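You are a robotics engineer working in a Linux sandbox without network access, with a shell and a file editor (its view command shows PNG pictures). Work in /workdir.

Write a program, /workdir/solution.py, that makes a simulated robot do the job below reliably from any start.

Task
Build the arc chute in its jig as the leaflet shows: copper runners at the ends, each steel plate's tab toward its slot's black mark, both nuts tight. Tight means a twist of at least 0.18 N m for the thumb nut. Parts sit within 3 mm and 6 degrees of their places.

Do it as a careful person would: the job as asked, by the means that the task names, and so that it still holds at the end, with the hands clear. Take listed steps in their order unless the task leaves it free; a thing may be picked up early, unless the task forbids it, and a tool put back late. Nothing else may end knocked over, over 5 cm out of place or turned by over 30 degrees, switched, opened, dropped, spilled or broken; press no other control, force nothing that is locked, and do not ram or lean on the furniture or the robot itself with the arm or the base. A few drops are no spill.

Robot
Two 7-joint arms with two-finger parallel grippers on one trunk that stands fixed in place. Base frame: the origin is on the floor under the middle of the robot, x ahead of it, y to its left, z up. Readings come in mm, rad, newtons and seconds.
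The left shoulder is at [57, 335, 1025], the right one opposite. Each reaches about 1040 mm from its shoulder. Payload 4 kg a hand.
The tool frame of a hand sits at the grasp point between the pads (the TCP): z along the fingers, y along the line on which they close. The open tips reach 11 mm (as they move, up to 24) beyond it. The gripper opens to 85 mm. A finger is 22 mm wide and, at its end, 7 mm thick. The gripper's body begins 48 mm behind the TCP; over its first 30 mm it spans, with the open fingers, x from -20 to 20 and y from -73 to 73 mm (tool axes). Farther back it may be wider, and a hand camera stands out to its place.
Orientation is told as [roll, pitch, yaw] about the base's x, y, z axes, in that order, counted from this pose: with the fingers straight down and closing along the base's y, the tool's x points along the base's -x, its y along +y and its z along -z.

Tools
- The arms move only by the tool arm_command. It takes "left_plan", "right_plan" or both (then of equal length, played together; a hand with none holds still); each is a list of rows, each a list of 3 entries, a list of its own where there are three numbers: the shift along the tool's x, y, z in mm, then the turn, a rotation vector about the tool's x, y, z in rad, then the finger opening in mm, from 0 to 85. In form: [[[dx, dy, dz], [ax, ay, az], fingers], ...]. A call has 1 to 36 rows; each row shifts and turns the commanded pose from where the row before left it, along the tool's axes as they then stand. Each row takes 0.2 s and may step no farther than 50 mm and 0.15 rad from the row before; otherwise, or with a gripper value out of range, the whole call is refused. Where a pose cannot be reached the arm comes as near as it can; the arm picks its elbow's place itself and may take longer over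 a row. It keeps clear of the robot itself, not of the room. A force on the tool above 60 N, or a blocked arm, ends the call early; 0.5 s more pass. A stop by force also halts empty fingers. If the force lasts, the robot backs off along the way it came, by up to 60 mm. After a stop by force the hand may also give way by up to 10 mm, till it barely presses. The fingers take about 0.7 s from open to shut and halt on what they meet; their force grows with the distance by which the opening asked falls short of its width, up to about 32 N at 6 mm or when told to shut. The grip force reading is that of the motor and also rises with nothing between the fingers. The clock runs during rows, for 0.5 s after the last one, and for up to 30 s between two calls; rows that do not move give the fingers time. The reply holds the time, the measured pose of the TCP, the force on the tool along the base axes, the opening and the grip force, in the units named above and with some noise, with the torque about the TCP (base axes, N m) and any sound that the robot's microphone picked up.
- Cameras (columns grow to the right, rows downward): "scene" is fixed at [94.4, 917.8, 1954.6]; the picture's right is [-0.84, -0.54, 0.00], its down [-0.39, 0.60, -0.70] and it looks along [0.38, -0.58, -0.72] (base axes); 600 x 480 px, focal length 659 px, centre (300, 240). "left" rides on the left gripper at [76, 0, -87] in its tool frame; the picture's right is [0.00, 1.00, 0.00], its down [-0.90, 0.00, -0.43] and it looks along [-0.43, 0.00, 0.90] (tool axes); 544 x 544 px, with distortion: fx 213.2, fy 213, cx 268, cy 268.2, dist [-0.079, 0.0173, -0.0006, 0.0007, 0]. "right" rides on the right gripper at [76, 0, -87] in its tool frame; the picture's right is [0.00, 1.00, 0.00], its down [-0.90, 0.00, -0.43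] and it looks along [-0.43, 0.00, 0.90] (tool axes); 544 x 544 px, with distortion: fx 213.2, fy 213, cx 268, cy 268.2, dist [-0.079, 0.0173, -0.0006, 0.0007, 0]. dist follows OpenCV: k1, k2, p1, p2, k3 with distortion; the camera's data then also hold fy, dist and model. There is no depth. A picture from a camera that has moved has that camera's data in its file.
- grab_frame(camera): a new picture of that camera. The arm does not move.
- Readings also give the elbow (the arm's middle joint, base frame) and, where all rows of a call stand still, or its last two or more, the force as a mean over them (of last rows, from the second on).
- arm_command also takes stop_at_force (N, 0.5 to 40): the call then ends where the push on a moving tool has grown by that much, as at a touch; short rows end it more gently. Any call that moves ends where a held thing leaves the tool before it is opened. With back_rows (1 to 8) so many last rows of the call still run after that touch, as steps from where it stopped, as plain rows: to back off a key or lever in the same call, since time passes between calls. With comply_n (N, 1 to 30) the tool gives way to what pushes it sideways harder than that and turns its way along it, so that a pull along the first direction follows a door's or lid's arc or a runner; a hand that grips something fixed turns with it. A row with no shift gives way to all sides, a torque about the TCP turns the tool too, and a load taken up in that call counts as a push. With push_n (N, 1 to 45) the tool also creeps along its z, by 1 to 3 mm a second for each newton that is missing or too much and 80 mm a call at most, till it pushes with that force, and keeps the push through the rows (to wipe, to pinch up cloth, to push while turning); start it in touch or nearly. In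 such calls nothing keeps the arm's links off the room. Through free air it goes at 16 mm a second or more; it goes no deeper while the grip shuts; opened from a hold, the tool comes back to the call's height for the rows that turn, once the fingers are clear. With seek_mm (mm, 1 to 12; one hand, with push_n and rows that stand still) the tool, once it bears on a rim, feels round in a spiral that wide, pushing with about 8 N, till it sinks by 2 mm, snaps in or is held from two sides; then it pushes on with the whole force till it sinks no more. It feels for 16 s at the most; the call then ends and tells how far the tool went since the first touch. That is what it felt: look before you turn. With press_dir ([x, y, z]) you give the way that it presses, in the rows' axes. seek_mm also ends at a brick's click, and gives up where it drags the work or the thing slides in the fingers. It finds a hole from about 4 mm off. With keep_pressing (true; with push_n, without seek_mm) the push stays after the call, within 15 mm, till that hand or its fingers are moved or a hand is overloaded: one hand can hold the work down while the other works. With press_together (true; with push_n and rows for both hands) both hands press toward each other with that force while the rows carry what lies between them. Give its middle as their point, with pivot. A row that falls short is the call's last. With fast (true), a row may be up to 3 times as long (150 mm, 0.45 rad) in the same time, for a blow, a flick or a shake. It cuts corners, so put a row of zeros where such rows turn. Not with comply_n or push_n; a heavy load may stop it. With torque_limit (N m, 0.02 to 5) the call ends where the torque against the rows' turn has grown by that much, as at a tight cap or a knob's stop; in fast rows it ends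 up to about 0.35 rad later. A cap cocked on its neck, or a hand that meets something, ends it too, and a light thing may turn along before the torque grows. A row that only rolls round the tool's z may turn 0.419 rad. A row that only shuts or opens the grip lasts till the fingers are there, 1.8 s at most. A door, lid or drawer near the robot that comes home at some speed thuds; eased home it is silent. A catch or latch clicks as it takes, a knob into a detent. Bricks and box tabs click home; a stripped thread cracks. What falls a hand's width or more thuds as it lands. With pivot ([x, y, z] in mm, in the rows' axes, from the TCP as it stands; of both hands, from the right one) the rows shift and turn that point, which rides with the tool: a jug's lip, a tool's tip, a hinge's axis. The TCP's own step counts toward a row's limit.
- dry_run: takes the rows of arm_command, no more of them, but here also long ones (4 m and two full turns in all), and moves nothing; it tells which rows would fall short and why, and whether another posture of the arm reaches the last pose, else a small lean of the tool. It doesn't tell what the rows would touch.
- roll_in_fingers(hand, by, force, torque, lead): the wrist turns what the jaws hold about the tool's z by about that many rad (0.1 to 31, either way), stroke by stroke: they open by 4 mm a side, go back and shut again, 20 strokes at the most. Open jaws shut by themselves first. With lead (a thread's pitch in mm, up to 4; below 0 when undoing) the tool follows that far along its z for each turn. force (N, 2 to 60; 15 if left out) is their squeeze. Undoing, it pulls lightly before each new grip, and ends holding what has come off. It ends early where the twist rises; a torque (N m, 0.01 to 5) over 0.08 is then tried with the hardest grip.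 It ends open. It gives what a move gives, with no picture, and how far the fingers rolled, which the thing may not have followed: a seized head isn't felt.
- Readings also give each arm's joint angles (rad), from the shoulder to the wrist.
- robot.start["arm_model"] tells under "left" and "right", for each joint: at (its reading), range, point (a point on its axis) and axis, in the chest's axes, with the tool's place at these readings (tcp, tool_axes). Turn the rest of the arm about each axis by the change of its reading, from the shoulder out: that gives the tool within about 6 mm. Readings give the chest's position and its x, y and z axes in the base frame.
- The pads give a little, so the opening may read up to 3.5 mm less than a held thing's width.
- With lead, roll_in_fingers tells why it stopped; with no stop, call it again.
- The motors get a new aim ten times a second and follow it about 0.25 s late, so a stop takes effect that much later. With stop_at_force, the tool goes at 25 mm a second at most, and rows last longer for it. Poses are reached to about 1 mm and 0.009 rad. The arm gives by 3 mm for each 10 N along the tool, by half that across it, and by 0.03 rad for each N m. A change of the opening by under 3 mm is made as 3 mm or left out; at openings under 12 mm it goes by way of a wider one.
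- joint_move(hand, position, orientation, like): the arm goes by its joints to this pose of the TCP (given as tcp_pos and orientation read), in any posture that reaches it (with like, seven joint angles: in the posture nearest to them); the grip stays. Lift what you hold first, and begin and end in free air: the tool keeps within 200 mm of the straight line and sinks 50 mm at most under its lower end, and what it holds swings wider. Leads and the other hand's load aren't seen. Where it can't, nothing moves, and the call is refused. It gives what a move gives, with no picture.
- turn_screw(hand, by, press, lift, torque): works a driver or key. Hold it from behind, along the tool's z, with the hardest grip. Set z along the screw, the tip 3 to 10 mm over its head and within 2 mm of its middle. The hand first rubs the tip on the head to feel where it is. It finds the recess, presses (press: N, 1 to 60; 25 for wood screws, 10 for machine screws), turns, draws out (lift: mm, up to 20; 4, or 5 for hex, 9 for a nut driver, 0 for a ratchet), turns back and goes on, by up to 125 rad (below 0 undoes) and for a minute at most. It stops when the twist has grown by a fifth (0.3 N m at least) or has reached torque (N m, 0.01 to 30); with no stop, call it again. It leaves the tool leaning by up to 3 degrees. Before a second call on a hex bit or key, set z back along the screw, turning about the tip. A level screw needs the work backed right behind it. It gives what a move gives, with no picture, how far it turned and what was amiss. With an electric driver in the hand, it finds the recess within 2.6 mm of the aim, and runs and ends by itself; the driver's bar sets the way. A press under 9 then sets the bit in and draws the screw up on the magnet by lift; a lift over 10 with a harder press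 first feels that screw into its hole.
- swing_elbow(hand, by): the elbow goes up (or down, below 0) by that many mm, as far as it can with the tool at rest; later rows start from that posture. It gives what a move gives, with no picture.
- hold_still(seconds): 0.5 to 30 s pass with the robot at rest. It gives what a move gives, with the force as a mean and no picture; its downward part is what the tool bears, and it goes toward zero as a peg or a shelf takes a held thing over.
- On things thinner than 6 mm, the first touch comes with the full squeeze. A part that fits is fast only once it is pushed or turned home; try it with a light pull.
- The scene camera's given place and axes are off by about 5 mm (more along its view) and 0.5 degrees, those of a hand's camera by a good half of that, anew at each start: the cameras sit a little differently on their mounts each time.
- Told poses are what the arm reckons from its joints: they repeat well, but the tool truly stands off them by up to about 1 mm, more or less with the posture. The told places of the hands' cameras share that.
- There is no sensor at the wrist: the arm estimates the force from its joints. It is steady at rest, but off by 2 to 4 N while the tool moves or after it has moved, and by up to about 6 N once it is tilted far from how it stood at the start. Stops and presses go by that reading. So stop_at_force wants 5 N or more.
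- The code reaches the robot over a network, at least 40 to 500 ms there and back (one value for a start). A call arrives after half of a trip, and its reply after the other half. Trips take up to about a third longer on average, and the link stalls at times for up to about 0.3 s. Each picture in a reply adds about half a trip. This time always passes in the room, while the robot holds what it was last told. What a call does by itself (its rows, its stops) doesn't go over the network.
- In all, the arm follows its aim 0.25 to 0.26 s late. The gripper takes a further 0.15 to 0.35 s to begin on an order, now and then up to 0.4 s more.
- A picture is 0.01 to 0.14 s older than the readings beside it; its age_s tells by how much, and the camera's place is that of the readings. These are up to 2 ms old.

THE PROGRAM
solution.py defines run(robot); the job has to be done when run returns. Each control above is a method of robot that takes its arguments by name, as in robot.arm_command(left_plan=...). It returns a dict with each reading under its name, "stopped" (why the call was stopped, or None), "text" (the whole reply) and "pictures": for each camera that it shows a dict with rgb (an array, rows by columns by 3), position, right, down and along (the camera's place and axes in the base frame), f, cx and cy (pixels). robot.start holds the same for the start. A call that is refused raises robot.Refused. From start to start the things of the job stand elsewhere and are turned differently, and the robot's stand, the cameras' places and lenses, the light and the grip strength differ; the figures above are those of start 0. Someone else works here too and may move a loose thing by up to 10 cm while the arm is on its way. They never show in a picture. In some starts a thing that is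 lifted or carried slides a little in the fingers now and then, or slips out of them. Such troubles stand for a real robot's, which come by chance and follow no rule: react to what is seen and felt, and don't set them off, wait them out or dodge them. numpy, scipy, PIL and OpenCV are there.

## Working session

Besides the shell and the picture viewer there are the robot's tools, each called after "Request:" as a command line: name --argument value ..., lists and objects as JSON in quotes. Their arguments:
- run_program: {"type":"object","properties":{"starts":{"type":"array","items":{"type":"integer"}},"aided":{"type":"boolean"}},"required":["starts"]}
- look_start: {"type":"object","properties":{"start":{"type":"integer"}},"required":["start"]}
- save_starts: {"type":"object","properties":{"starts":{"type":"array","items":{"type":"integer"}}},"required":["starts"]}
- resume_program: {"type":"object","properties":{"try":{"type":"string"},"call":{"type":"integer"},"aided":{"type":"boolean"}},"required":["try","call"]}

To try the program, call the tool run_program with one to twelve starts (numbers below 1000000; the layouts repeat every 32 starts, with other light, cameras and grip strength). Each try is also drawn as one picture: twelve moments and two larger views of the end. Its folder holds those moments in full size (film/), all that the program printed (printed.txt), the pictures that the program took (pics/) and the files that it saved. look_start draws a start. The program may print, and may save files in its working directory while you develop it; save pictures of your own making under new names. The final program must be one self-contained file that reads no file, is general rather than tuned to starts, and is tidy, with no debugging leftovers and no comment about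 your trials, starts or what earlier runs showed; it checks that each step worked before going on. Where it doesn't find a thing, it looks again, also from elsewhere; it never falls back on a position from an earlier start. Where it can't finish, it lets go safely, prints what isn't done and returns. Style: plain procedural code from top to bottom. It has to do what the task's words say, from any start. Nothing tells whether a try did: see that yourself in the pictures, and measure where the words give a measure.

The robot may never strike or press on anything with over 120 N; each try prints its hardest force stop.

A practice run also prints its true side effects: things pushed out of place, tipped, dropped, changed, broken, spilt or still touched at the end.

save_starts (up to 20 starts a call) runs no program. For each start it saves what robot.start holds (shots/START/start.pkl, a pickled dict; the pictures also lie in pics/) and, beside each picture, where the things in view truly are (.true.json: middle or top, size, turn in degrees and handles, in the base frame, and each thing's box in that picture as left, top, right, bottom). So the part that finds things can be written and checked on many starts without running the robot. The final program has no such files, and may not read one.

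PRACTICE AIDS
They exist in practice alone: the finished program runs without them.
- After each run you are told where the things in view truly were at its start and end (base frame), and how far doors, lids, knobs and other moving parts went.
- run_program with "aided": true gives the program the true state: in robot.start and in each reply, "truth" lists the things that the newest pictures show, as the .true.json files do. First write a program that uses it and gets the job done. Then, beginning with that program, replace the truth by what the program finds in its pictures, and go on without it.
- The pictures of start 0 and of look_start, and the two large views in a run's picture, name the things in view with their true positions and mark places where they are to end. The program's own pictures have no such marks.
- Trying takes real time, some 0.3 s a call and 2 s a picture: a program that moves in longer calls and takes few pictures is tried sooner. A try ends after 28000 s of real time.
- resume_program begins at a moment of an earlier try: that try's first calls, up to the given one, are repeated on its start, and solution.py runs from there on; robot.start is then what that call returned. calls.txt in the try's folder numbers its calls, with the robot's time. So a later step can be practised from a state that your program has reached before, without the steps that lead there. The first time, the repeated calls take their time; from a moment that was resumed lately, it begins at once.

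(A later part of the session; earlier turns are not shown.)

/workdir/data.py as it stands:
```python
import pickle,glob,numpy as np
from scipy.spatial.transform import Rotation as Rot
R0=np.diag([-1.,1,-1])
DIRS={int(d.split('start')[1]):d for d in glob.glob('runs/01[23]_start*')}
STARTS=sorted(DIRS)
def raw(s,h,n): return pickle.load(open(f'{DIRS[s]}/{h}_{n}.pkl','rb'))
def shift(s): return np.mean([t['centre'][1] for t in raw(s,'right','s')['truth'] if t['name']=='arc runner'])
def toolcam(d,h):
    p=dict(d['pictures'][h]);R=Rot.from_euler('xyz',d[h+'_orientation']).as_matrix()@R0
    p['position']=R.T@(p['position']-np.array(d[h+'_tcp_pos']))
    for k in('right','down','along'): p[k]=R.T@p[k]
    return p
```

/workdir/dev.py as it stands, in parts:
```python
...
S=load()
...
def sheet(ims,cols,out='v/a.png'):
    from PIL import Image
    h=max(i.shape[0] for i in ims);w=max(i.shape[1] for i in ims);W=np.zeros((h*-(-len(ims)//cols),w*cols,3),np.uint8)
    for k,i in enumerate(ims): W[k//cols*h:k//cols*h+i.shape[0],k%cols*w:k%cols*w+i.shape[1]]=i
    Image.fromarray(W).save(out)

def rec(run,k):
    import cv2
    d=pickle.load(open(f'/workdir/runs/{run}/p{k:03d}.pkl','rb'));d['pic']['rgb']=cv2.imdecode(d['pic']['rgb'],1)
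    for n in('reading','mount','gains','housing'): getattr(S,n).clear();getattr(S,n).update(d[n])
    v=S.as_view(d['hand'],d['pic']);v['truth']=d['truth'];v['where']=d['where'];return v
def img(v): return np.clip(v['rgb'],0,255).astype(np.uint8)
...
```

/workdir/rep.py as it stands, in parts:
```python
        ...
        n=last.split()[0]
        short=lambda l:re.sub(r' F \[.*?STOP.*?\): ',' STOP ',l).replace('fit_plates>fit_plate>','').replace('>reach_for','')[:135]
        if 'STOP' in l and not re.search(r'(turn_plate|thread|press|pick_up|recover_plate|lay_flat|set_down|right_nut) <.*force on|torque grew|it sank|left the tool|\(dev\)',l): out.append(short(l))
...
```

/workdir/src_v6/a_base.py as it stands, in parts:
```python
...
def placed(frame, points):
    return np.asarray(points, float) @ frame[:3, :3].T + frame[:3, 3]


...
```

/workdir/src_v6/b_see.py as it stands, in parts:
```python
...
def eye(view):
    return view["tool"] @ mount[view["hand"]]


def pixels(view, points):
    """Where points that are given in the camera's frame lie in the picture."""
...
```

Request:
run_program --starts '[128,129,130,131,132,133,134,135]' --aided true

```text
start 128: the program ran to its end; ended at 2114 s after 860 calls; force stops 0; side effects: none; picture: runs/041_start128/film.png
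truly, at the start (base frame, mm): arc runner middle [750.0, 345.0, 784.0], turned -90.0 degrees; splitter plate middle [750.0, 323.0, 784.0], turned -90.0 degrees; splitter plate middle [750.0, 301.0, 784.0], turned -90.0 degrees; splitter plate middle [750.0, 281.0, 784.0], turned -90.0 degrees; splitter plate middle [750.0, 259.0, 784.0], turned -90.0 degrees; splitter plate middle [750.0, 237.0, 784.0], turned -90.0 degrees; splitter plate middle [750.0, 215.0, 784.0], turned -90.0 degrees; splitter plate middle [750.0, -213.0, 784.0], turned -90.0 degrees; splitter plate middle [750.0, -235.0, 784.0], turned -90.0 degrees; splitter plate middle [750.0, -257.0, 784.0], turned -90.0 degrees; splitter plate middle [750.0, -281.0, 784.0], turned -90.0 degrees; splitter plate middle [750.0, -301.0, 784.0], turned -90.0 degrees; splitter plate middle [750.0, -325.0, 784.0], turned -90.0 degrees; arc runner middle [750.0, -345.0, 784.0], turned -90.0 degrees; chute hood middle [603.0, 284.0, 759.0], turned 106.0 degrees; flame filter middle [842.0, -453.0, 744.0], turned -131.0 degrees
truly, at the end (base frame, mm): chute hood middle [725.0, 0.0, 812.0], turned 90.0 degrees; flame filter middle [725.0, -1.0, 836.0], turned -90.0 degrees; vent grille middle [725.0, 0.0, 846.0], turned -90.0 degrees; thumb nut middle [689.0, 392.0, 748.0], turned 11.0 degrees; thumb nut middle [595.0, -425.0, 748.0], turned -17.0 degrees
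The arc chute is built and both nuts are tight.

start 129: the program ran to its end; ended at 2511 s after 1090 calls; force stops 0; side effects: none; picture: runs/041_start129/film.png
truly, at the start (base frame, mm): arc runner middle [750.0, 395.0, 784.0], turned -90.0 degrees; splitter plate middle [750.0, 373.0, 784.0], turned -90.0 degrees; splitter plate middle [750.0, 351.0, 784.0], turned -90.0 degrees; splitter plate middle [750.0, 331.0, 784.0], turned -90.0 degrees; splitter plate middle [750.0, 309.0, 784.0], turned -90.0 degrees; splitter plate middle [750.0, 287.0, 784.0], turned -90.0 degrees; splitter plate middle [750.0, 265.0, 784.0], turned -90.0 degrees; splitter plate middle [750.0, -163.0, 784.0], turned -90.0 degrees; splitter plate middle [750.0, -185.0, 784.0], turned -90.0 degrees; splitter plate middle [750.0, -207.0, 784.0], turned -90.0 degrees; splitter plate middle [750.0, -231.0, 784.0], turned -90.0 degrees; splitter plate middle [750.0, -251.0, 784.0], turned -90.0 degrees; splitter plate middle [750.0, -275.0, 784.0], turned -90.0 degrees; arc runner middle [750.0, -295.0, 784.0], turned -90.0 degrees; chute hood middle [603.0, 260.0, 759.0], turned 65.0 degrees; flame filter middle [624.0, -269.0, 744.0], turned -90.0 degrees
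truly, at the end (base frame, mm): arc runner middle [725.0, 114.0, 791.0], turned -90.0 degrees; splitter plate middle [726.0, 5.0, 791.0], turned 90.0 degrees; splitter plate middle [726.0, 24.0, 791.0], turned 90.0 degrees; splitter plate middle [725.0, 44.0, 791.0], turned 90.0 degrees; splitter plate middle [726.0, 65.0, 791.0], turned 90.0 degrees; splitter plate middle [725.0, 84.0, 791.0], turned 90.0 degrees; splitter plate middle [726.0, 105.0, 791.0], turned 90.0 degrees; splitter plate middle [725.0, -5.0, 791.0], turned -90.0 degrees; splitter plate middle [725.0, 14.0, 791.0], turned -90.0 degrees; splitter plate middle [725.0, 35.0, 791.0], turned -90.0 degrees; splitter plate middle [789.0, -229.0, 781.0], turned -94.0 degrees; splitter plate middle [750.0, -251.0, 784.0], turned -90.0 degrees; splitter plate middle [750.0, -275.0, 784.0], turned -90.0 degrees; arc runner middle [725.0, -16.0, 791.0], turned -90.0 degrees; chute hood middle [739.0, 481.0, 759.0], turned 0.0 degrees; flame filter middle [601.0, 221.0, 744.0], turned -90.0 degrees
Stopped because a plate that had slipped from the fingers was not found. Not done: runners and plates, hood, filter, grille, nuts.

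start 130: the program ran to its end; ended at 280 s after 120 calls; force stops 0; side effects: none; picture: runs/041_start130/film.png
truly, at the start (base frame, mm): arc runner middle [750.0, 345.0, 784.0], turned -90.0 degrees; splitter plate middle [750.0, 323.0, 784.0], turned -90.0 degrees; splitter plate middle [750.0, 301.0, 784.0], turned -90.0 degrees; splitter plate middle [750.0, 281.0, 784.0], turned -90.0 degrees; splitter plate middle [750.0, 259.0, 784.0], turned -90.0 degrees; splitter plate middle [750.0, 237.0, 784.0], turned -90.0 degrees; splitter plate middle [750.0, 215.0, 784.0], turned -90.0 degrees; splitter plate middle [750.0, -213.0, 784.0], turned -90.0 degrees; splitter plate middle [750.0, -235.0, 784.0], turned -90.0 degrees; splitter plate middle [750.0, -257.0, 784.0], turned -90.0 degrees; splitter plate middle [750.0, -281.0, 784.0], turned -90.0 degrees; splitter plate middle [750.0, -301.0, 784.0], turned -90.0 degrees; splitter plate middle [750.0, -325.0, 784.0], turned -90.0 degrees; arc runner middle [750.0, -345.0, 784.0], turned -90.0 degrees; chute hood middle [670.0, 531.0, 759.0], turned 157.0 degrees; flame filter middle [608.0, -117.0, 744.0], turned -112.0 degrees
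truly, at the end (base frame, mm): arc runner middle [754.0, 345.0, 784.0], turned -90.0 degrees; splitter plate middle [750.0, 323.0, 784.0], turned -90.0 degrees; splitter plate middle [750.0, 301.0, 784.0], turned -90.0 degrees; splitter plate middle [750.0, 281.0, 784.0], turned -90.0 degrees; splitter plate middle [750.0, 259.0, 784.0], turned -90.0 degrees; splitter plate middle [750.0, 237.0, 784.0], turned -90.0 degrees; splitter plate middle [750.0, 215.0, 784.0], turned -90.0 degrees; splitter plate middle [750.0, -213.0, 784.0], turned -90.0 degrees; splitter plate middle [750.0, -235.0, 784.0], turned -90.0 degrees; splitter plate middle [750.0, -257.0, 784.0], turned -90.0 degrees; splitter plate middle [750.0, -281.0, 784.0], turned -90.0 degrees; splitter plate middle [750.0, -301.0, 784.0], turned -90.0 degrees; splitter plate middle [750.0, -325.0, 784.0], turned -90.0 degrees; arc runner middle [725.0, -66.0, 791.0], turned -90.0 degrees; chute hood middle [674.0, 539.0, 759.0], turned 156.0 degrees; flame filter middle [607.0, -116.0, 744.0], turned -112.0 degrees
Stopped because a fallen plate lies where the fingers cannot get at it. Not done: runners and plates, hood, filter, grille, nuts.

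start 131: the program ran to its end; ended at 3175 s after 1337 calls; force stops 0; side effects: none; picture: runs/041_start131/film.png
truly, at the start (base frame, mm): arc runner middle [750.0, 345.0, 784.0], turned -90.0 degrees; splitter plate middle [750.0, 323.0, 784.0], turned -90.0 degrees; splitter plate middle [750.0, 301.0, 784.0], turned -90.0 degrees; splitter plate middle [750.0, 281.0, 784.0], turned -90.0 degrees; splitter plate middle [750.0, 259.0, 784.0], turned -90.0 degrees; splitter plate middle [750.0, 237.0, 784.0], turned -90.0 degrees; splitter plate middle [750.0, 215.0, 784.0], turned -90.0 degrees; splitter plate middle [750.0, -213.0, 784.0], turned -90.0 degrees; splitter plate middle [750.0, -235.0, 784.0], turned -90.0 degrees; splitter plate middle [750.0, -257.0, 784.0], turned -90.0 degrees; splitter plate middle [750.0, -281.0, 784.0], turned -90.0 degrees; splitter plate middle [750.0, -301.0, 784.0], turned -90.0 degrees; splitter plate middle [750.0, -325.0, 784.0], turned -90.0 degrees; arc runner middle [750.0, -345.0, 784.0], turned -90.0 degrees; chute hood middle [595.0, 368.0, 759.0], turned 155.0 degrees; flame filter middle [648.0, -235.0, 744.0], turned -87.0 degrees
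truly, at the end (base frame, mm): chute hood middle [726.0, -1.0, 812.0], turned 90.0 degrees; flame filter middle [724.0, -1.0, 836.0], turned -90.0 degrees; vent grille middle [725.0, -1.0, 846.0], turned -90.0 degrees; thumb nut middle [591.0, 509.0, 748.0], turned 48.0 degrees; thumb nut middle [570.0, -328.0, 748.0], turned 134.0 degrees
The arc chute is built and both nuts are tight.

start 132: the program ran to its end; ended at 2087 s after 881 calls; force stops 0; side effects: none; picture: runs/041_start132/film.png
truly, at the start (base frame, mm): arc runner middle [750.0, 345.0, 784.0], turned -90.0 degrees; splitter plate middle [750.0, 323.0, 784.0], turned -90.0 degrees; splitter plate middle [750.0, 301.0, 784.0], turned -90.0 degrees; splitter plate middle [750.0, 281.0, 784.0], turned -90.0 degrees; splitter plate middle [750.0, 259.0, 784.0], turned -90.0 degrees; splitter plate middle [750.0, 237.0, 784.0], turned -90.0 degrees; splitter plate middle [750.0, 215.0, 784.0], turned -90.0 degrees; splitter plate middle [750.0, -213.0, 784.0], turned -90.0 degrees; splitter plate middle [750.0, -235.0, 784.0], turned -90.0 degrees; splitter plate middle [750.0, -257.0, 784.0], turned -90.0 degrees; splitter plate middle [750.0, -281.0, 784.0], turned -90.0 degrees; splitter plate middle [750.0, -301.0, 784.0], turned -90.0 degrees; splitter plate middle [750.0, -325.0, 784.0], turned -90.0 degrees; arc runner middle [750.0, -345.0, 784.0], turned -90.0 degrees; chute hood middle [571.0, 265.0, 759.0], turned -119.0 degrees; flame filter middle [604.0, -262.0, 744.0], turned -13.0 degrees
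truly, at the end (base frame, mm): chute hood middle [725.0, -1.0, 812.0], turned 90.0 degrees; flame filter middle [725.0, 0.0, 836.0], turned 90.0 degrees; vent grille middle [725.0, 0.0, 846.0], turned -90.0 degrees; thumb nut middle [624.0, 405.0, 748.0], turned 147.0 degrees; thumb nut middle [824.0, -442.0, 748.0], turned 134.0 degrees
The arc chute is built and both nuts are tight.

start 133: the program ran to its end; ended at 1579 s after 596 calls; force stops 0; side effects: none; picture: runs/041_start133/film.png
truly, at the start (base frame, mm): arc runner middle [750.0, 345.0, 784.0], turned -90.0 degrees; splitter plate middle [750.0, 323.0, 784.0], turned -90.0 degrees; splitter plate middle [750.0, 301.0, 784.0], turned -90.0 degrees; splitter plate middle [750.0, 281.0, 784.0], turned -90.0 degrees; splitter plate middle [750.0, 259.0, 784.0], turned -90.0 degrees; splitter plate middle [750.0, 237.0, 784.0], turned -90.0 degrees; splitter plate middle [750.0, 215.0, 784.0], turned -90.0 degrees; splitter plate middle [750.0, -213.0, 784.0], turned -90.0 degrees; splitter plate middle [750.0, -235.0, 784.0], turned -90.0 degrees; splitter plate middle [750.0, -257.0, 784.0], turned -90.0 degrees; splitter plate middle [750.0, -281.0, 784.0], turned -90.0 degrees; splitter plate middle [750.0, -301.0, 784.0], turned -90.0 degrees; splitter plate middle [750.0, -325.0, 784.0], turned -90.0 degrees; arc runner middle [750.0, -345.0, 784.0], turned -90.0 degrees; chute hood middle [593.0, 238.0, 759.0], turned 32.0 degrees; flame filter middle [551.0, -320.0, 744.0], turned -77.0 degrees
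truly, at the end (base frame, mm): chute hood middle [725.0, -1.0, 812.0], turned -90.0 degrees; flame filter middle [725.0, 0.0, 836.0], turned 90.0 degrees; vent grille middle [725.0, -1.0, 846.0], turned 90.0 degrees; thumb nut middle [541.0, 1.0, 748.0], turned -6.0 degrees; thumb nut middle [721.0, -439.0, 748.0], turned 21.0 degrees
The arc chute is built and both nuts are tight.

start 134: the program ran to its end; ended at 2254 s after 900 calls; force stops 0; side effects: none; picture: runs/041_start134/film.png
truly, at the start (base frame, mm): arc runner middle [750.0, 295.0, 784.0], turned -90.0 degrees; splitter plate middle [750.0, 273.0, 784.0], turned -90.0 degrees; splitter plate middle [750.0, 251.0, 784.0], turned -90.0 degrees; splitter plate middle [750.0, 231.0, 784.0], turned -90.0 degrees; splitter plate middle [750.0, 209.0, 784.0], turned -90.0 degrees; splitter plate middle [750.0, 187.0, 784.0], turned -90.0 degrees; splitter plate middle [750.0, 165.0, 784.0], turned -90.0 degrees; splitter plate middle [750.0, -263.0, 784.0], turned -90.0 degrees; splitter plate middle [750.0, -285.0, 784.0], turned -90.0 degrees; splitter plate middle [750.0, -307.0, 784.0], turned -90.0 degrees; splitter plate middle [750.0, -331.0, 784.0], turned -90.0 degrees; splitter plate middle [750.0, -351.0, 784.0], turned -90.0 degrees; splitter plate middle [750.0, -375.0, 784.0], turned -90.0 degrees; arc runner middle [750.0, -395.0, 784.0], turned -90.0 degrees; chute hood middle [553.0, 195.0, 759.0], turned 114.0 degrees; flame filter middle [643.0, -352.0, 744.0], turned 97.0 degrees
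truly, at the end (base frame, mm): arc runner middle [726.0, 16.0, 791.0], turned -90.0 degrees; splitter plate middle [725.0, -95.0, 791.0], turned 90.0 degrees; splitter plate middle [726.0, -75.0, 791.0], turned 90.0 degrees; splitter plate middle [725.0, -55.0, 791.0], turned 90.0 degrees; splitter plate middle [726.0, -35.0, 791.0], turned 90.0 degrees; splitter plate middle [725.0, -15.0, 791.0], turned 90.0 degrees; splitter plate middle [725.0, 5.0, 791.0], turned 90.0 degrees; splitter plate middle [725.0, -105.0, 791.0], turned -90.0 degrees; splitter plate middle [725.0, -84.0, 791.0], turned -90.0 degrees; splitter plate middle [726.0, -65.0, 791.0], turned -90.0 degrees; splitter plate middle [725.0, -45.0, 791.0], turned -90.0 degrees; splitter plate middle [725.0, -25.0, 791.0], turned -90.0 degrees; splitter plate middle [726.0, -4.0, 791.0], turned -90.0 degrees; arc runner middle [726.0, -114.0, 791.0], turned -90.0 degrees; chute hood middle [725.0, -50.0, 812.0], turned 90.0 degrees; flame filter middle [648.0, -166.0, 766.0], turned 158.0 degrees
Stopped because the filter could not be found or picked up. Not done: filter, grille, nuts.

start 135: the program ran to its end; ended at 1335 s after 582 calls; force stops 0; side effects: none; picture: runs/041_start135/film.png
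truly, at the start (base frame, mm): arc runner middle [750.0, 345.0, 784.0], turned -90.0 degrees; splitter plate middle [750.0, 323.0, 784.0], turned -90.0 degrees; splitter plate middle [750.0, 301.0, 784.0], turned -90.0 degrees; splitter plate middle [750.0, 281.0, 784.0], turned -90.0 degrees; splitter plate middle [750.0, 259.0, 784.0], turned -90.0 degrees; splitter plate middle [750.0, 237.0, 784.0], turned -90.0 degrees; splitter plate middle [750.0, 215.0, 784.0], turned -90.0 degrees; splitter plate middle [750.0, -213.0, 784.0], turned -90.0 degrees; splitter plate middle [750.0, -235.0, 784.0], turned -90.0 degrees; splitter plate middle [750.0, -257.0, 784.0], turned -90.0 degrees; splitter plate middle [750.0, -281.0, 784.0], turned -90.0 degrees; splitter plate middle [750.0, -301.0, 784.0], turned -90.0 degrees; splitter plate middle [750.0, -325.0, 784.0], turned -90.0 degrees; arc runner middle [750.0, -345.0, 784.0], turned -90.0 degrees; chute hood middle [608.0, 276.0, 759.0], turned 49.0 degrees; flame filter middle [604.0, -320.0, 744.0], turned 131.0 degrees
truly, at the end (base frame, mm): chute hood middle [725.0, 0.0, 812.0], turned -90.0 degrees; flame filter middle [725.0, -1.0, 836.0], turned -90.0 degrees; vent grille middle [726.0, 0.0, 846.0], turned -90.0 degrees; thumb nut middle [690.0, 414.0, 748.0], turned 34.0 degrees; thumb nut middle [820.0, -344.0, 748.0], turned 107.0 degrees
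The arc chute is built and both nuts are tight.
```

```bash
cd /workdir; cat > dig.sh <<'EOF'
python3 rep.py $1 | grep -v " slid \|SABOTAGE\|'thud'\|rake <" | cut -c1-130 | awk '/pickup/{ if ($3=="inf") printf " NOPLAN"; else printf " p%s/%s", $(NF)+0, int($3); next} /found/&&!/UNFIN/{printf " %s:F(%s,%s,%s p%s r%s s%s)", $1,substr($3,2),$4,$5,$8,$9,$10; next} /NOTE rake/{printf " RAKE"; next} /LOST/{printf " L%s", ($3 ~ /^</ ? "" : $3); next} /^==/{print ""; print; next} {print ""; printf "%s", $0}'; echo
EOF
bash dig.sh 041 | cut -c1-1500 | grep -v "^$" | head -70
```

```text
== 041_start128 860 t2114
 L 86:F(621,75,748 p19 r89> s1.76) p44/30 L 111:F(621,76,748 p18 r89> s1.82) p44/27 L 136:F(618,73,748 p21 r89> s1.80) p62/71 L 165:F(606,499,741 p0 r90> s1.82) p44/16 L 226:F(695,181,741 p0 r-90> s1.79) p62/54 L 256:F(640,504,741 p0 r-90> s1.78) p44/17 L 310:F(751,255,784 p-0 r3> s1.09) L 342:F(580,142,749 p-6 r78> s1.81) p44/61 L 373:F(592,503,741 p0 r90> s1.81) p44/16
   394 # stand [-0.42 1.09 2.68] L 432:F(748,276,782 p0 r3> s1.05) L 539:F(586,-148,741 p0 r-90> s1.73) p44/16 L 627:F(754,-304,784 p0 r3> s1.11) L 669:F(705,-303,763 p49 r-75> s1.13) p2/51 L 698:F(616,-228,741 p0 r90> s1.81) p44/16 L 723:F(616,-229,741 p0 r90> s1.80) p44/16 Lgrille
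== 041_start129 1090 t2511
 L 51:F(675,-252,741 p0 r-90> s1.65) p62/58 L 82:F(662,-483,741 p-0 r-90> s1.75) p44/17 L 109:F(663,-482,741 p0 r-90> s1.74) p44/17 L 136:F(665,-482,741 p0 r-90> s1.74) p44/17 RAKE 159:F(674,-446,741 p0 r-90> s1.73) p44/17 L 186:F(609,13,749 p9 r-103> s1.73) p44/24 L 238:F(689,397,762 p82 r124> s1.09) p2/48 L 271:F(672,531,741 p-0 r-90> s1.75) p44/17 L 353:F(630,182,741 p0 r90> s1.76) NOPLAN 387:F(630,182,741 p0 r90> s1.82) p44/17 L 469:F(776,328,766 p89 r-129> s1.12) NOPLAN p2/75 L 502:F(611,311,741 p0 r90> s1.82) p44/16 L 566:F(631,304,741 p0 r90> s1.79) p44/16 L 627:F(653,240,741 p0 r-90> s1.82) p44/17 L 679:F(636,75,741 p0 r-90> s1.81) p44/30 L 737:F(705,-190,776 p64 r-6> s1.19) p2/49 L 765:F(661,-439,741 p0 r90> s1.83) p44/17 L 809:F(666,242,741 p0 r90> s1.82) p44/17 L 878:F(773,-220,773 p60 r-145> s0.79) 911:F(781,-232,776 p-62 r32> s0.78) 928:F(761,-234,769 p-54 r-141> s0.78) 945:F(720,-614,749 p25 r-91> s0.54) 964:F(725,-33,749 p4 r91> s0.68) 982:F(798,-616,742 p8 r90> s0.61) 1000:F(721,151,768 p75 r168> s0.70) 1018:F(770,-233,773 p-62 r43> s0.77) 1035:F(776,-219,776 p57 r-150> s0.77) 1052:F(773,-214,776 p28 r-31> s0.81) 1069:F(496,-423,777 p-80 r-93> s0.55) 1087:F(724,-35,750 p-20 r94> s0.71)
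   1087 UNFINISHED a plate that had slipped from the fingers was not found
== 041_start130 120 t280
 L 52:F(641,-104,749 p2 r-75> s1.29) p44/28 L 107:F(751,506,761 p49 r-97> s1.01) NOPLAN
   110 # refine [-1.53 -13.97 0.76] 0.19
   113 t263 l fit_plate>recover_plate>make_room>grasp <658 518 796 | -24 -34 -178> w 78 STOP the force on the tool changed b NOPLAN
   115 UNFINISHED a fallen plate lies where the fingers cannot get at it
== 041_start131 1337 t3174
 L 67:F(666,324,763 p43 r94> s0.84) 100:F(697,343,763 p85 r168> s0.91) 117:F(697,343,763 p85 r162> s0.88) 137:F(724,104,747 p-7 r-91> s0.83) 154:F(698,344,765 p83 r-179> s1.14) p2/48 L 182:F(594,372,741 p0 r-90> s1.74) p44/16 L 238:F(681,175,741 p0 r90> s1.81) p44/56 L 274:F(617,332,741 p0 r90> s1.83) p44/16 L 382:F(550,130,762 p89 r62> s1.24) p2/47 L 414:F(608,333,741 p0 r-90> s1.83) p44/16 L 445:F(545,383,741 p0 r-90> s1.75) p44/16 L 501:F(550,130,763 p87 r32> s1.20) p2/47 L 529:F(609,332,741 p0 r-90> s1.83) p44/16 RAKE 555:F(637,422,741 p0 r-90> s1.78) p44/17 L 612:F(749,323,783 p-0 r-0> s1.12) L 639:F(562,296,741 p0 r-90> s1.73) p44/16 L 694:F(699,-138,751 p-11 r96> s1.72) p62/62 L 719:F(697,-137,751 p-13 r98> s1.75) p62/62 L 750:F(637,-441,741 p0 r90> s1.79) p44/17 L 813:F(633,-176,749 p-1 r-90> s1.66) NOPLAN 851:F(721,-110,759 p-37 r-75> s0.67) 887:F(721,-107,753 p-25 r-89> s0.72) 906:F(721,-108,754 p-20 r-88> s0.69) 924:F(500,-359,775 p-78 r-15> s0.72) 941:F(496,-27,784 p-11 r18> s0.69) 960:F(496,-446,772 p-81 r41> s0.64) 980:F(527,339,750 p-4 r-87> s1.00) NOPLAN 1019:F(782,348,743 p-6 r87> s0.54) 1038:F(740,338,782 p23 r-5> s0.54) 1057:F(782,348,741 p0 r90> s0.54) 1077:F(539,-36,750 p-0 r-91> s1.23) p44/23 L 1152:F(653,-281,761 p-88 r-90> s1.12) p2/52 L 1182:F(563,-255,741 p0 r90> s1.76) p44/16
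== 041_start132 881 t2087
 L 67:F(611,149,741 p0 r90> s1.72) p44/17 L 120:F(666,184,741 p0 r90> s1.80) p44/17 L 199:F(589,87,763 p89 r112> s1.16) p2/48 L 230:F(610,522,741 p0 r-90> s1.83) p44/17
   285 # stand [0.83 0.39 3.22] L 362:F(730,-237,769 p88 r-51> s1.25) p2/53 L 392:F(616,-417,741 p0 r90> s1.82) p44/16 L 435:F(657,42,745 p-4 r83> s1.84) p44/25 L 487:F(875,-235,741 p0 r-90> s1.80) p44/67 L 516:F(621,-402,741 p0 r-90> s1.81) p44/17 L 568:F(750,-279,785 p-0 r0> s1.16) L 593:F(752,-279,785 p0 r-4> s1.18) L 619:F(841,-275,762 p-85 r-97> s0.95) p2/53 L 647:F(612,-417,741 p0 r90> s1.81) p44/16 L 721:F(683,-323,765 p87 r4> s1.22) p2/49 L 749:F(628,-449,741 p0 r90> s1.80) p44/16
== 041_start133 596 t1579
 L 70:F(669,276,765 p35 r102> s0.89) 100:F(741,346,782 p-1 r-3> s0.95) L 183:F(654,215,741 p0 r-90> s1.42) p62/62 L 212:F(603,399,741 p0 r-90> s1.80) p44/16 L 265:F(702,279,770 p-83 r-12> s1.15) p2/49 L 294:F(630,403,741 p0 r90> s1.78) p44/17 L 396:F(682,-165,741 p0 r-90> s1.82) p44/17
== 041_start134 900 t2254
 L 52:F(750,-198,747 p-11 r101> s1.65) p44/22 L 123:F(667,122,741 p0 r90> s1.81) p44/21 L 184:F(644,185,762 p-85 r-88> s1.18) p2/48 L 218:F(662,482,741 p0 r90> s1.82) p44/17 L 247:F(664,483,741 p0 r90> s1.81) p44/17 L 349:F(644,107,741 p0 r90> s1.75) p62/54 L 381:F(657,503,741 p0 r90> s1.82) p44/17 L 492:F(743,-310,762 p62 r-85> s0.98) p2/62 L 522:F(601,-573,741 p0 r90> s1.76) p44/17
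   544 # stand [0.37 -0.98 2.49] L 597:F(638,-353,768 p-88 r-12> s1.06) p2/48 L 626:F(613,-567,741 p0 r90> s1.79) p44/17 L 654:F(603,-467,741 p0 r90> s1.77) p44/49 L 685:F(583,-166,741 p0 r90> s1.78) p44/16 Lfilter
   787 # refine [-0.06 -3.18 0.37] 0.39
   794 # refine [-0.07 -3.07 0.33] 0.40
   801 # refine [2.06 -5.42 3.53] 0.43
   808 # refine [0.13 -0.13 0.53] 0.42
   812 # refine [7.69 1.03 -0.63] 0.33 Lfilter
   832 # refine [12.41 4.05 5.54] 0.36
   843 # refine [-0.13 5.04 2.49] 0.37
   863 # refine [-10.77 3.66 2.45] 0.37
   885 # refine [13.92 0.65 -3.17] 0.36
   893 UNFINISHED the filter could not be found or picked up
== 041_start135 582 t1335
 L 162:F(763,302,766 p87 r49> s1.07) NOPLAN p2/69 L 190:F(585,451,741 p0 r90> s1.76) p44/16 L 286:F(714,-212,757 p-3 r-65> s1.81) p44/19 L 341:F(746,-260,783 p-1 r3> s1.08) L 384:F(641,-257,741 p0 r-90> s1.82) p44/17 L 438:F(713,-317,774 p40 r47> s1.33) p44/34
```

```bash
cd /workdir; f(){ awk -v a=$2 -v b=$3 '/^[0-9]+ /{n=$1} n>=a&&n<=b' runs/$1/log.txt | grep -v "^# find" | sed 's/fit_plates>fit_plate>//; s/fit_plate>//; s/ Tz.* J[-0-9.,]*//' | cut -c1-150; }; f 041_start129 855 879 | grep -v "survey\|search_plate>"; python3 - <<'EOF'
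from dev import *
import re
L=open('runs/041_start129/log.txt').read()
ks=[int(m.group(2)) for m in re.finditer(r'(\d+) PIC p(\d+) \w+ \S*search_plate',L) if 860<int(m.group(1))<880]
ims=[]
for k in ks:
    v=rec('041_start129',k); c=S.pixels(v,S.placed(S.inv(S.eye(v)),np.array([770,-230,780.]))); x,y=[int(np.clip(a-80,0,384)) for a in c]
    import cv2; ims.append(cv2.resize(img(v)[y:y+160,x:x+160],None,fx=2.5,fy=2.5,interpolation=cv2.INTER_CUBIC))
sheet(ims,3)
print([t for t in v['truth'] if abs(t['middle'][0]-789)<9])
EOF
```

```text
855 t1972 r take_plate>travel>reach_for <752.5 -229.3 860.0 | 0.1 -29.8 179.8> w 14.0 F [0.0, -2.1, -2.0]  
856 t1974 r take_plate <753.2 -230.1 844.7 | 0.1 -29.8 179.8> w 14.0 F [-0.4, -0.9, -0.5]  
857 t1976 r take_plate <752.7 -229.6 825.5 | -0.5 -30.3 180.0> w 6.0 F [0.6, -0.2, 0.0]  
858 t1977 r take_plate>seize>grip <752.7 -229.7 825.6 | -0.4 -30.3 180.0> w 2.3 F [0.6, -0.3, 0.5]  
859 t1978 r take_plate>reach_for <753.7 -230.1 856.1 | -0.5 -30.3 180.0> w 2.3 F [1.6, 0.7, -1.9]  
# SABOTAGE
860 t1981 r insert_plate>carry_plate>travel>reach_for <644.3 -229.9 883.0 | -0.4 -30.1 179.7> w 0.0 F [-0.4, -0.1, 0.0]  STOP the held thing left the 
# LOST <644.3 -229.9 883.0 | -0.4 -30.1 179.7>
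861 t1982 r grip <644.3 -229.9 883.0 | -0.4 -30.1 179.7> w 6.0 F [-0.3, 0.0, -0.1]  
862 t1983 r reach_for <644.4 -229.9 915.1 | -0.4 -30.1 179.7> w 6.0 F [0.4, -0.9, -3.2]  
869 PIC p169 right recover_plate>search_plate
871 PIC p170 right recover_plate>search_plate
873 PIC p171 right recover_plate>search_plate
875 PIC p172 right recover_plate>search_plate
877 PIC p173 right recover_plate>search_plate
879 PIC p174 right recover_plate>search_plate
# located [0.64 0.77 0.74 0.66 0.79]
# found <773.8 -220.9 773.8 | 35.2 60.4 -145.7> 0.79
# plan filter <600.0 -220.0 740.0 | -90.0 0.0 0.0> 5.78 [right <0.0 0.0 0.0 | 180.0 0.0 0.0> 0 35 74.00 True]Traceback (most recent call last):
  File "<stdin>", line 10, in <module>
KeyError: 'middle'
```

View /workdir/v/a.png

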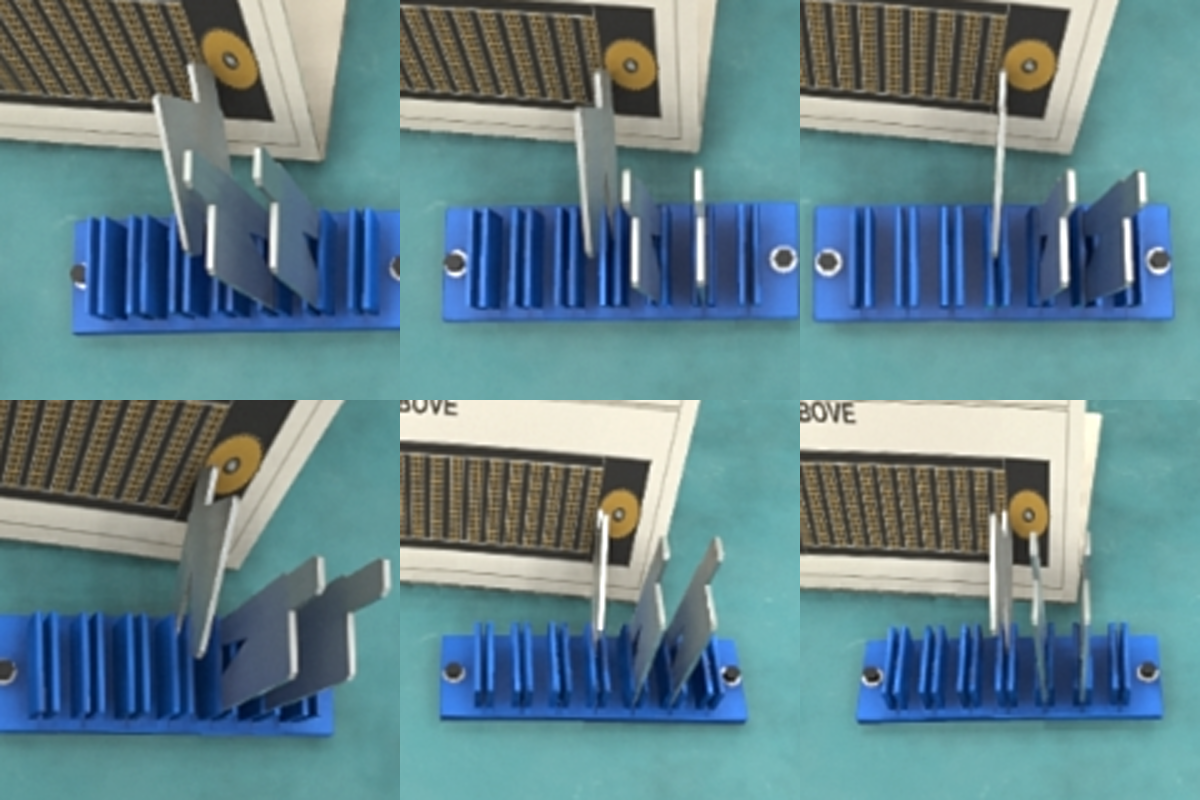

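```bash
cd /workdir; ls; wc -l src/*; cat build.sh mk.sh
```

```text
build.sh
cam.py
cases.py
data.py
dev.py
dig.sh
ed.py
g.py
kin.py
lib0.py
lib1.py
loc.py
mk.sh
ortho.py
pics
pk.py
plans.py
rep.py
runs
sheet.py
shots
solution.py
src
src_v1
src_v2
src_v3
src_v4
src_v5
src_v6
start0
state.py
t1.py
t2.py
t3.py
t4.py
t5.py
tests
truth.pkl
v
  106 src/a_base.py
  142 src/b_see.py
  179 src/c_find.py
  280 src/d_move.py
   90 src/e_plates.py
  328 src/f_stack.py
  111 src/g_lost.py
  222 src/h_recover.py
   78 src/y_run.py
   50 src/z_dev.py
 1586 total
#!/bin/bash
cd /workdir
if [ "$1" = final ]; then cat src/[a-y]_*.py | grep -v "#dev" | sed -e :a -e "/^\n*$/{\$d;N;ba" -e "}" > solution.py; else cat src/[a-z]_*.py > solution.py; fi
python3 -c "import solution"; wc -l solution.py
#!/bin/bash
# dev build with a test body that replaces run()
cd /workdir; cat src/[a-y]_*.py tests/$1.py src/z_dev.py > solution.py; python3 -c "import solution"
```

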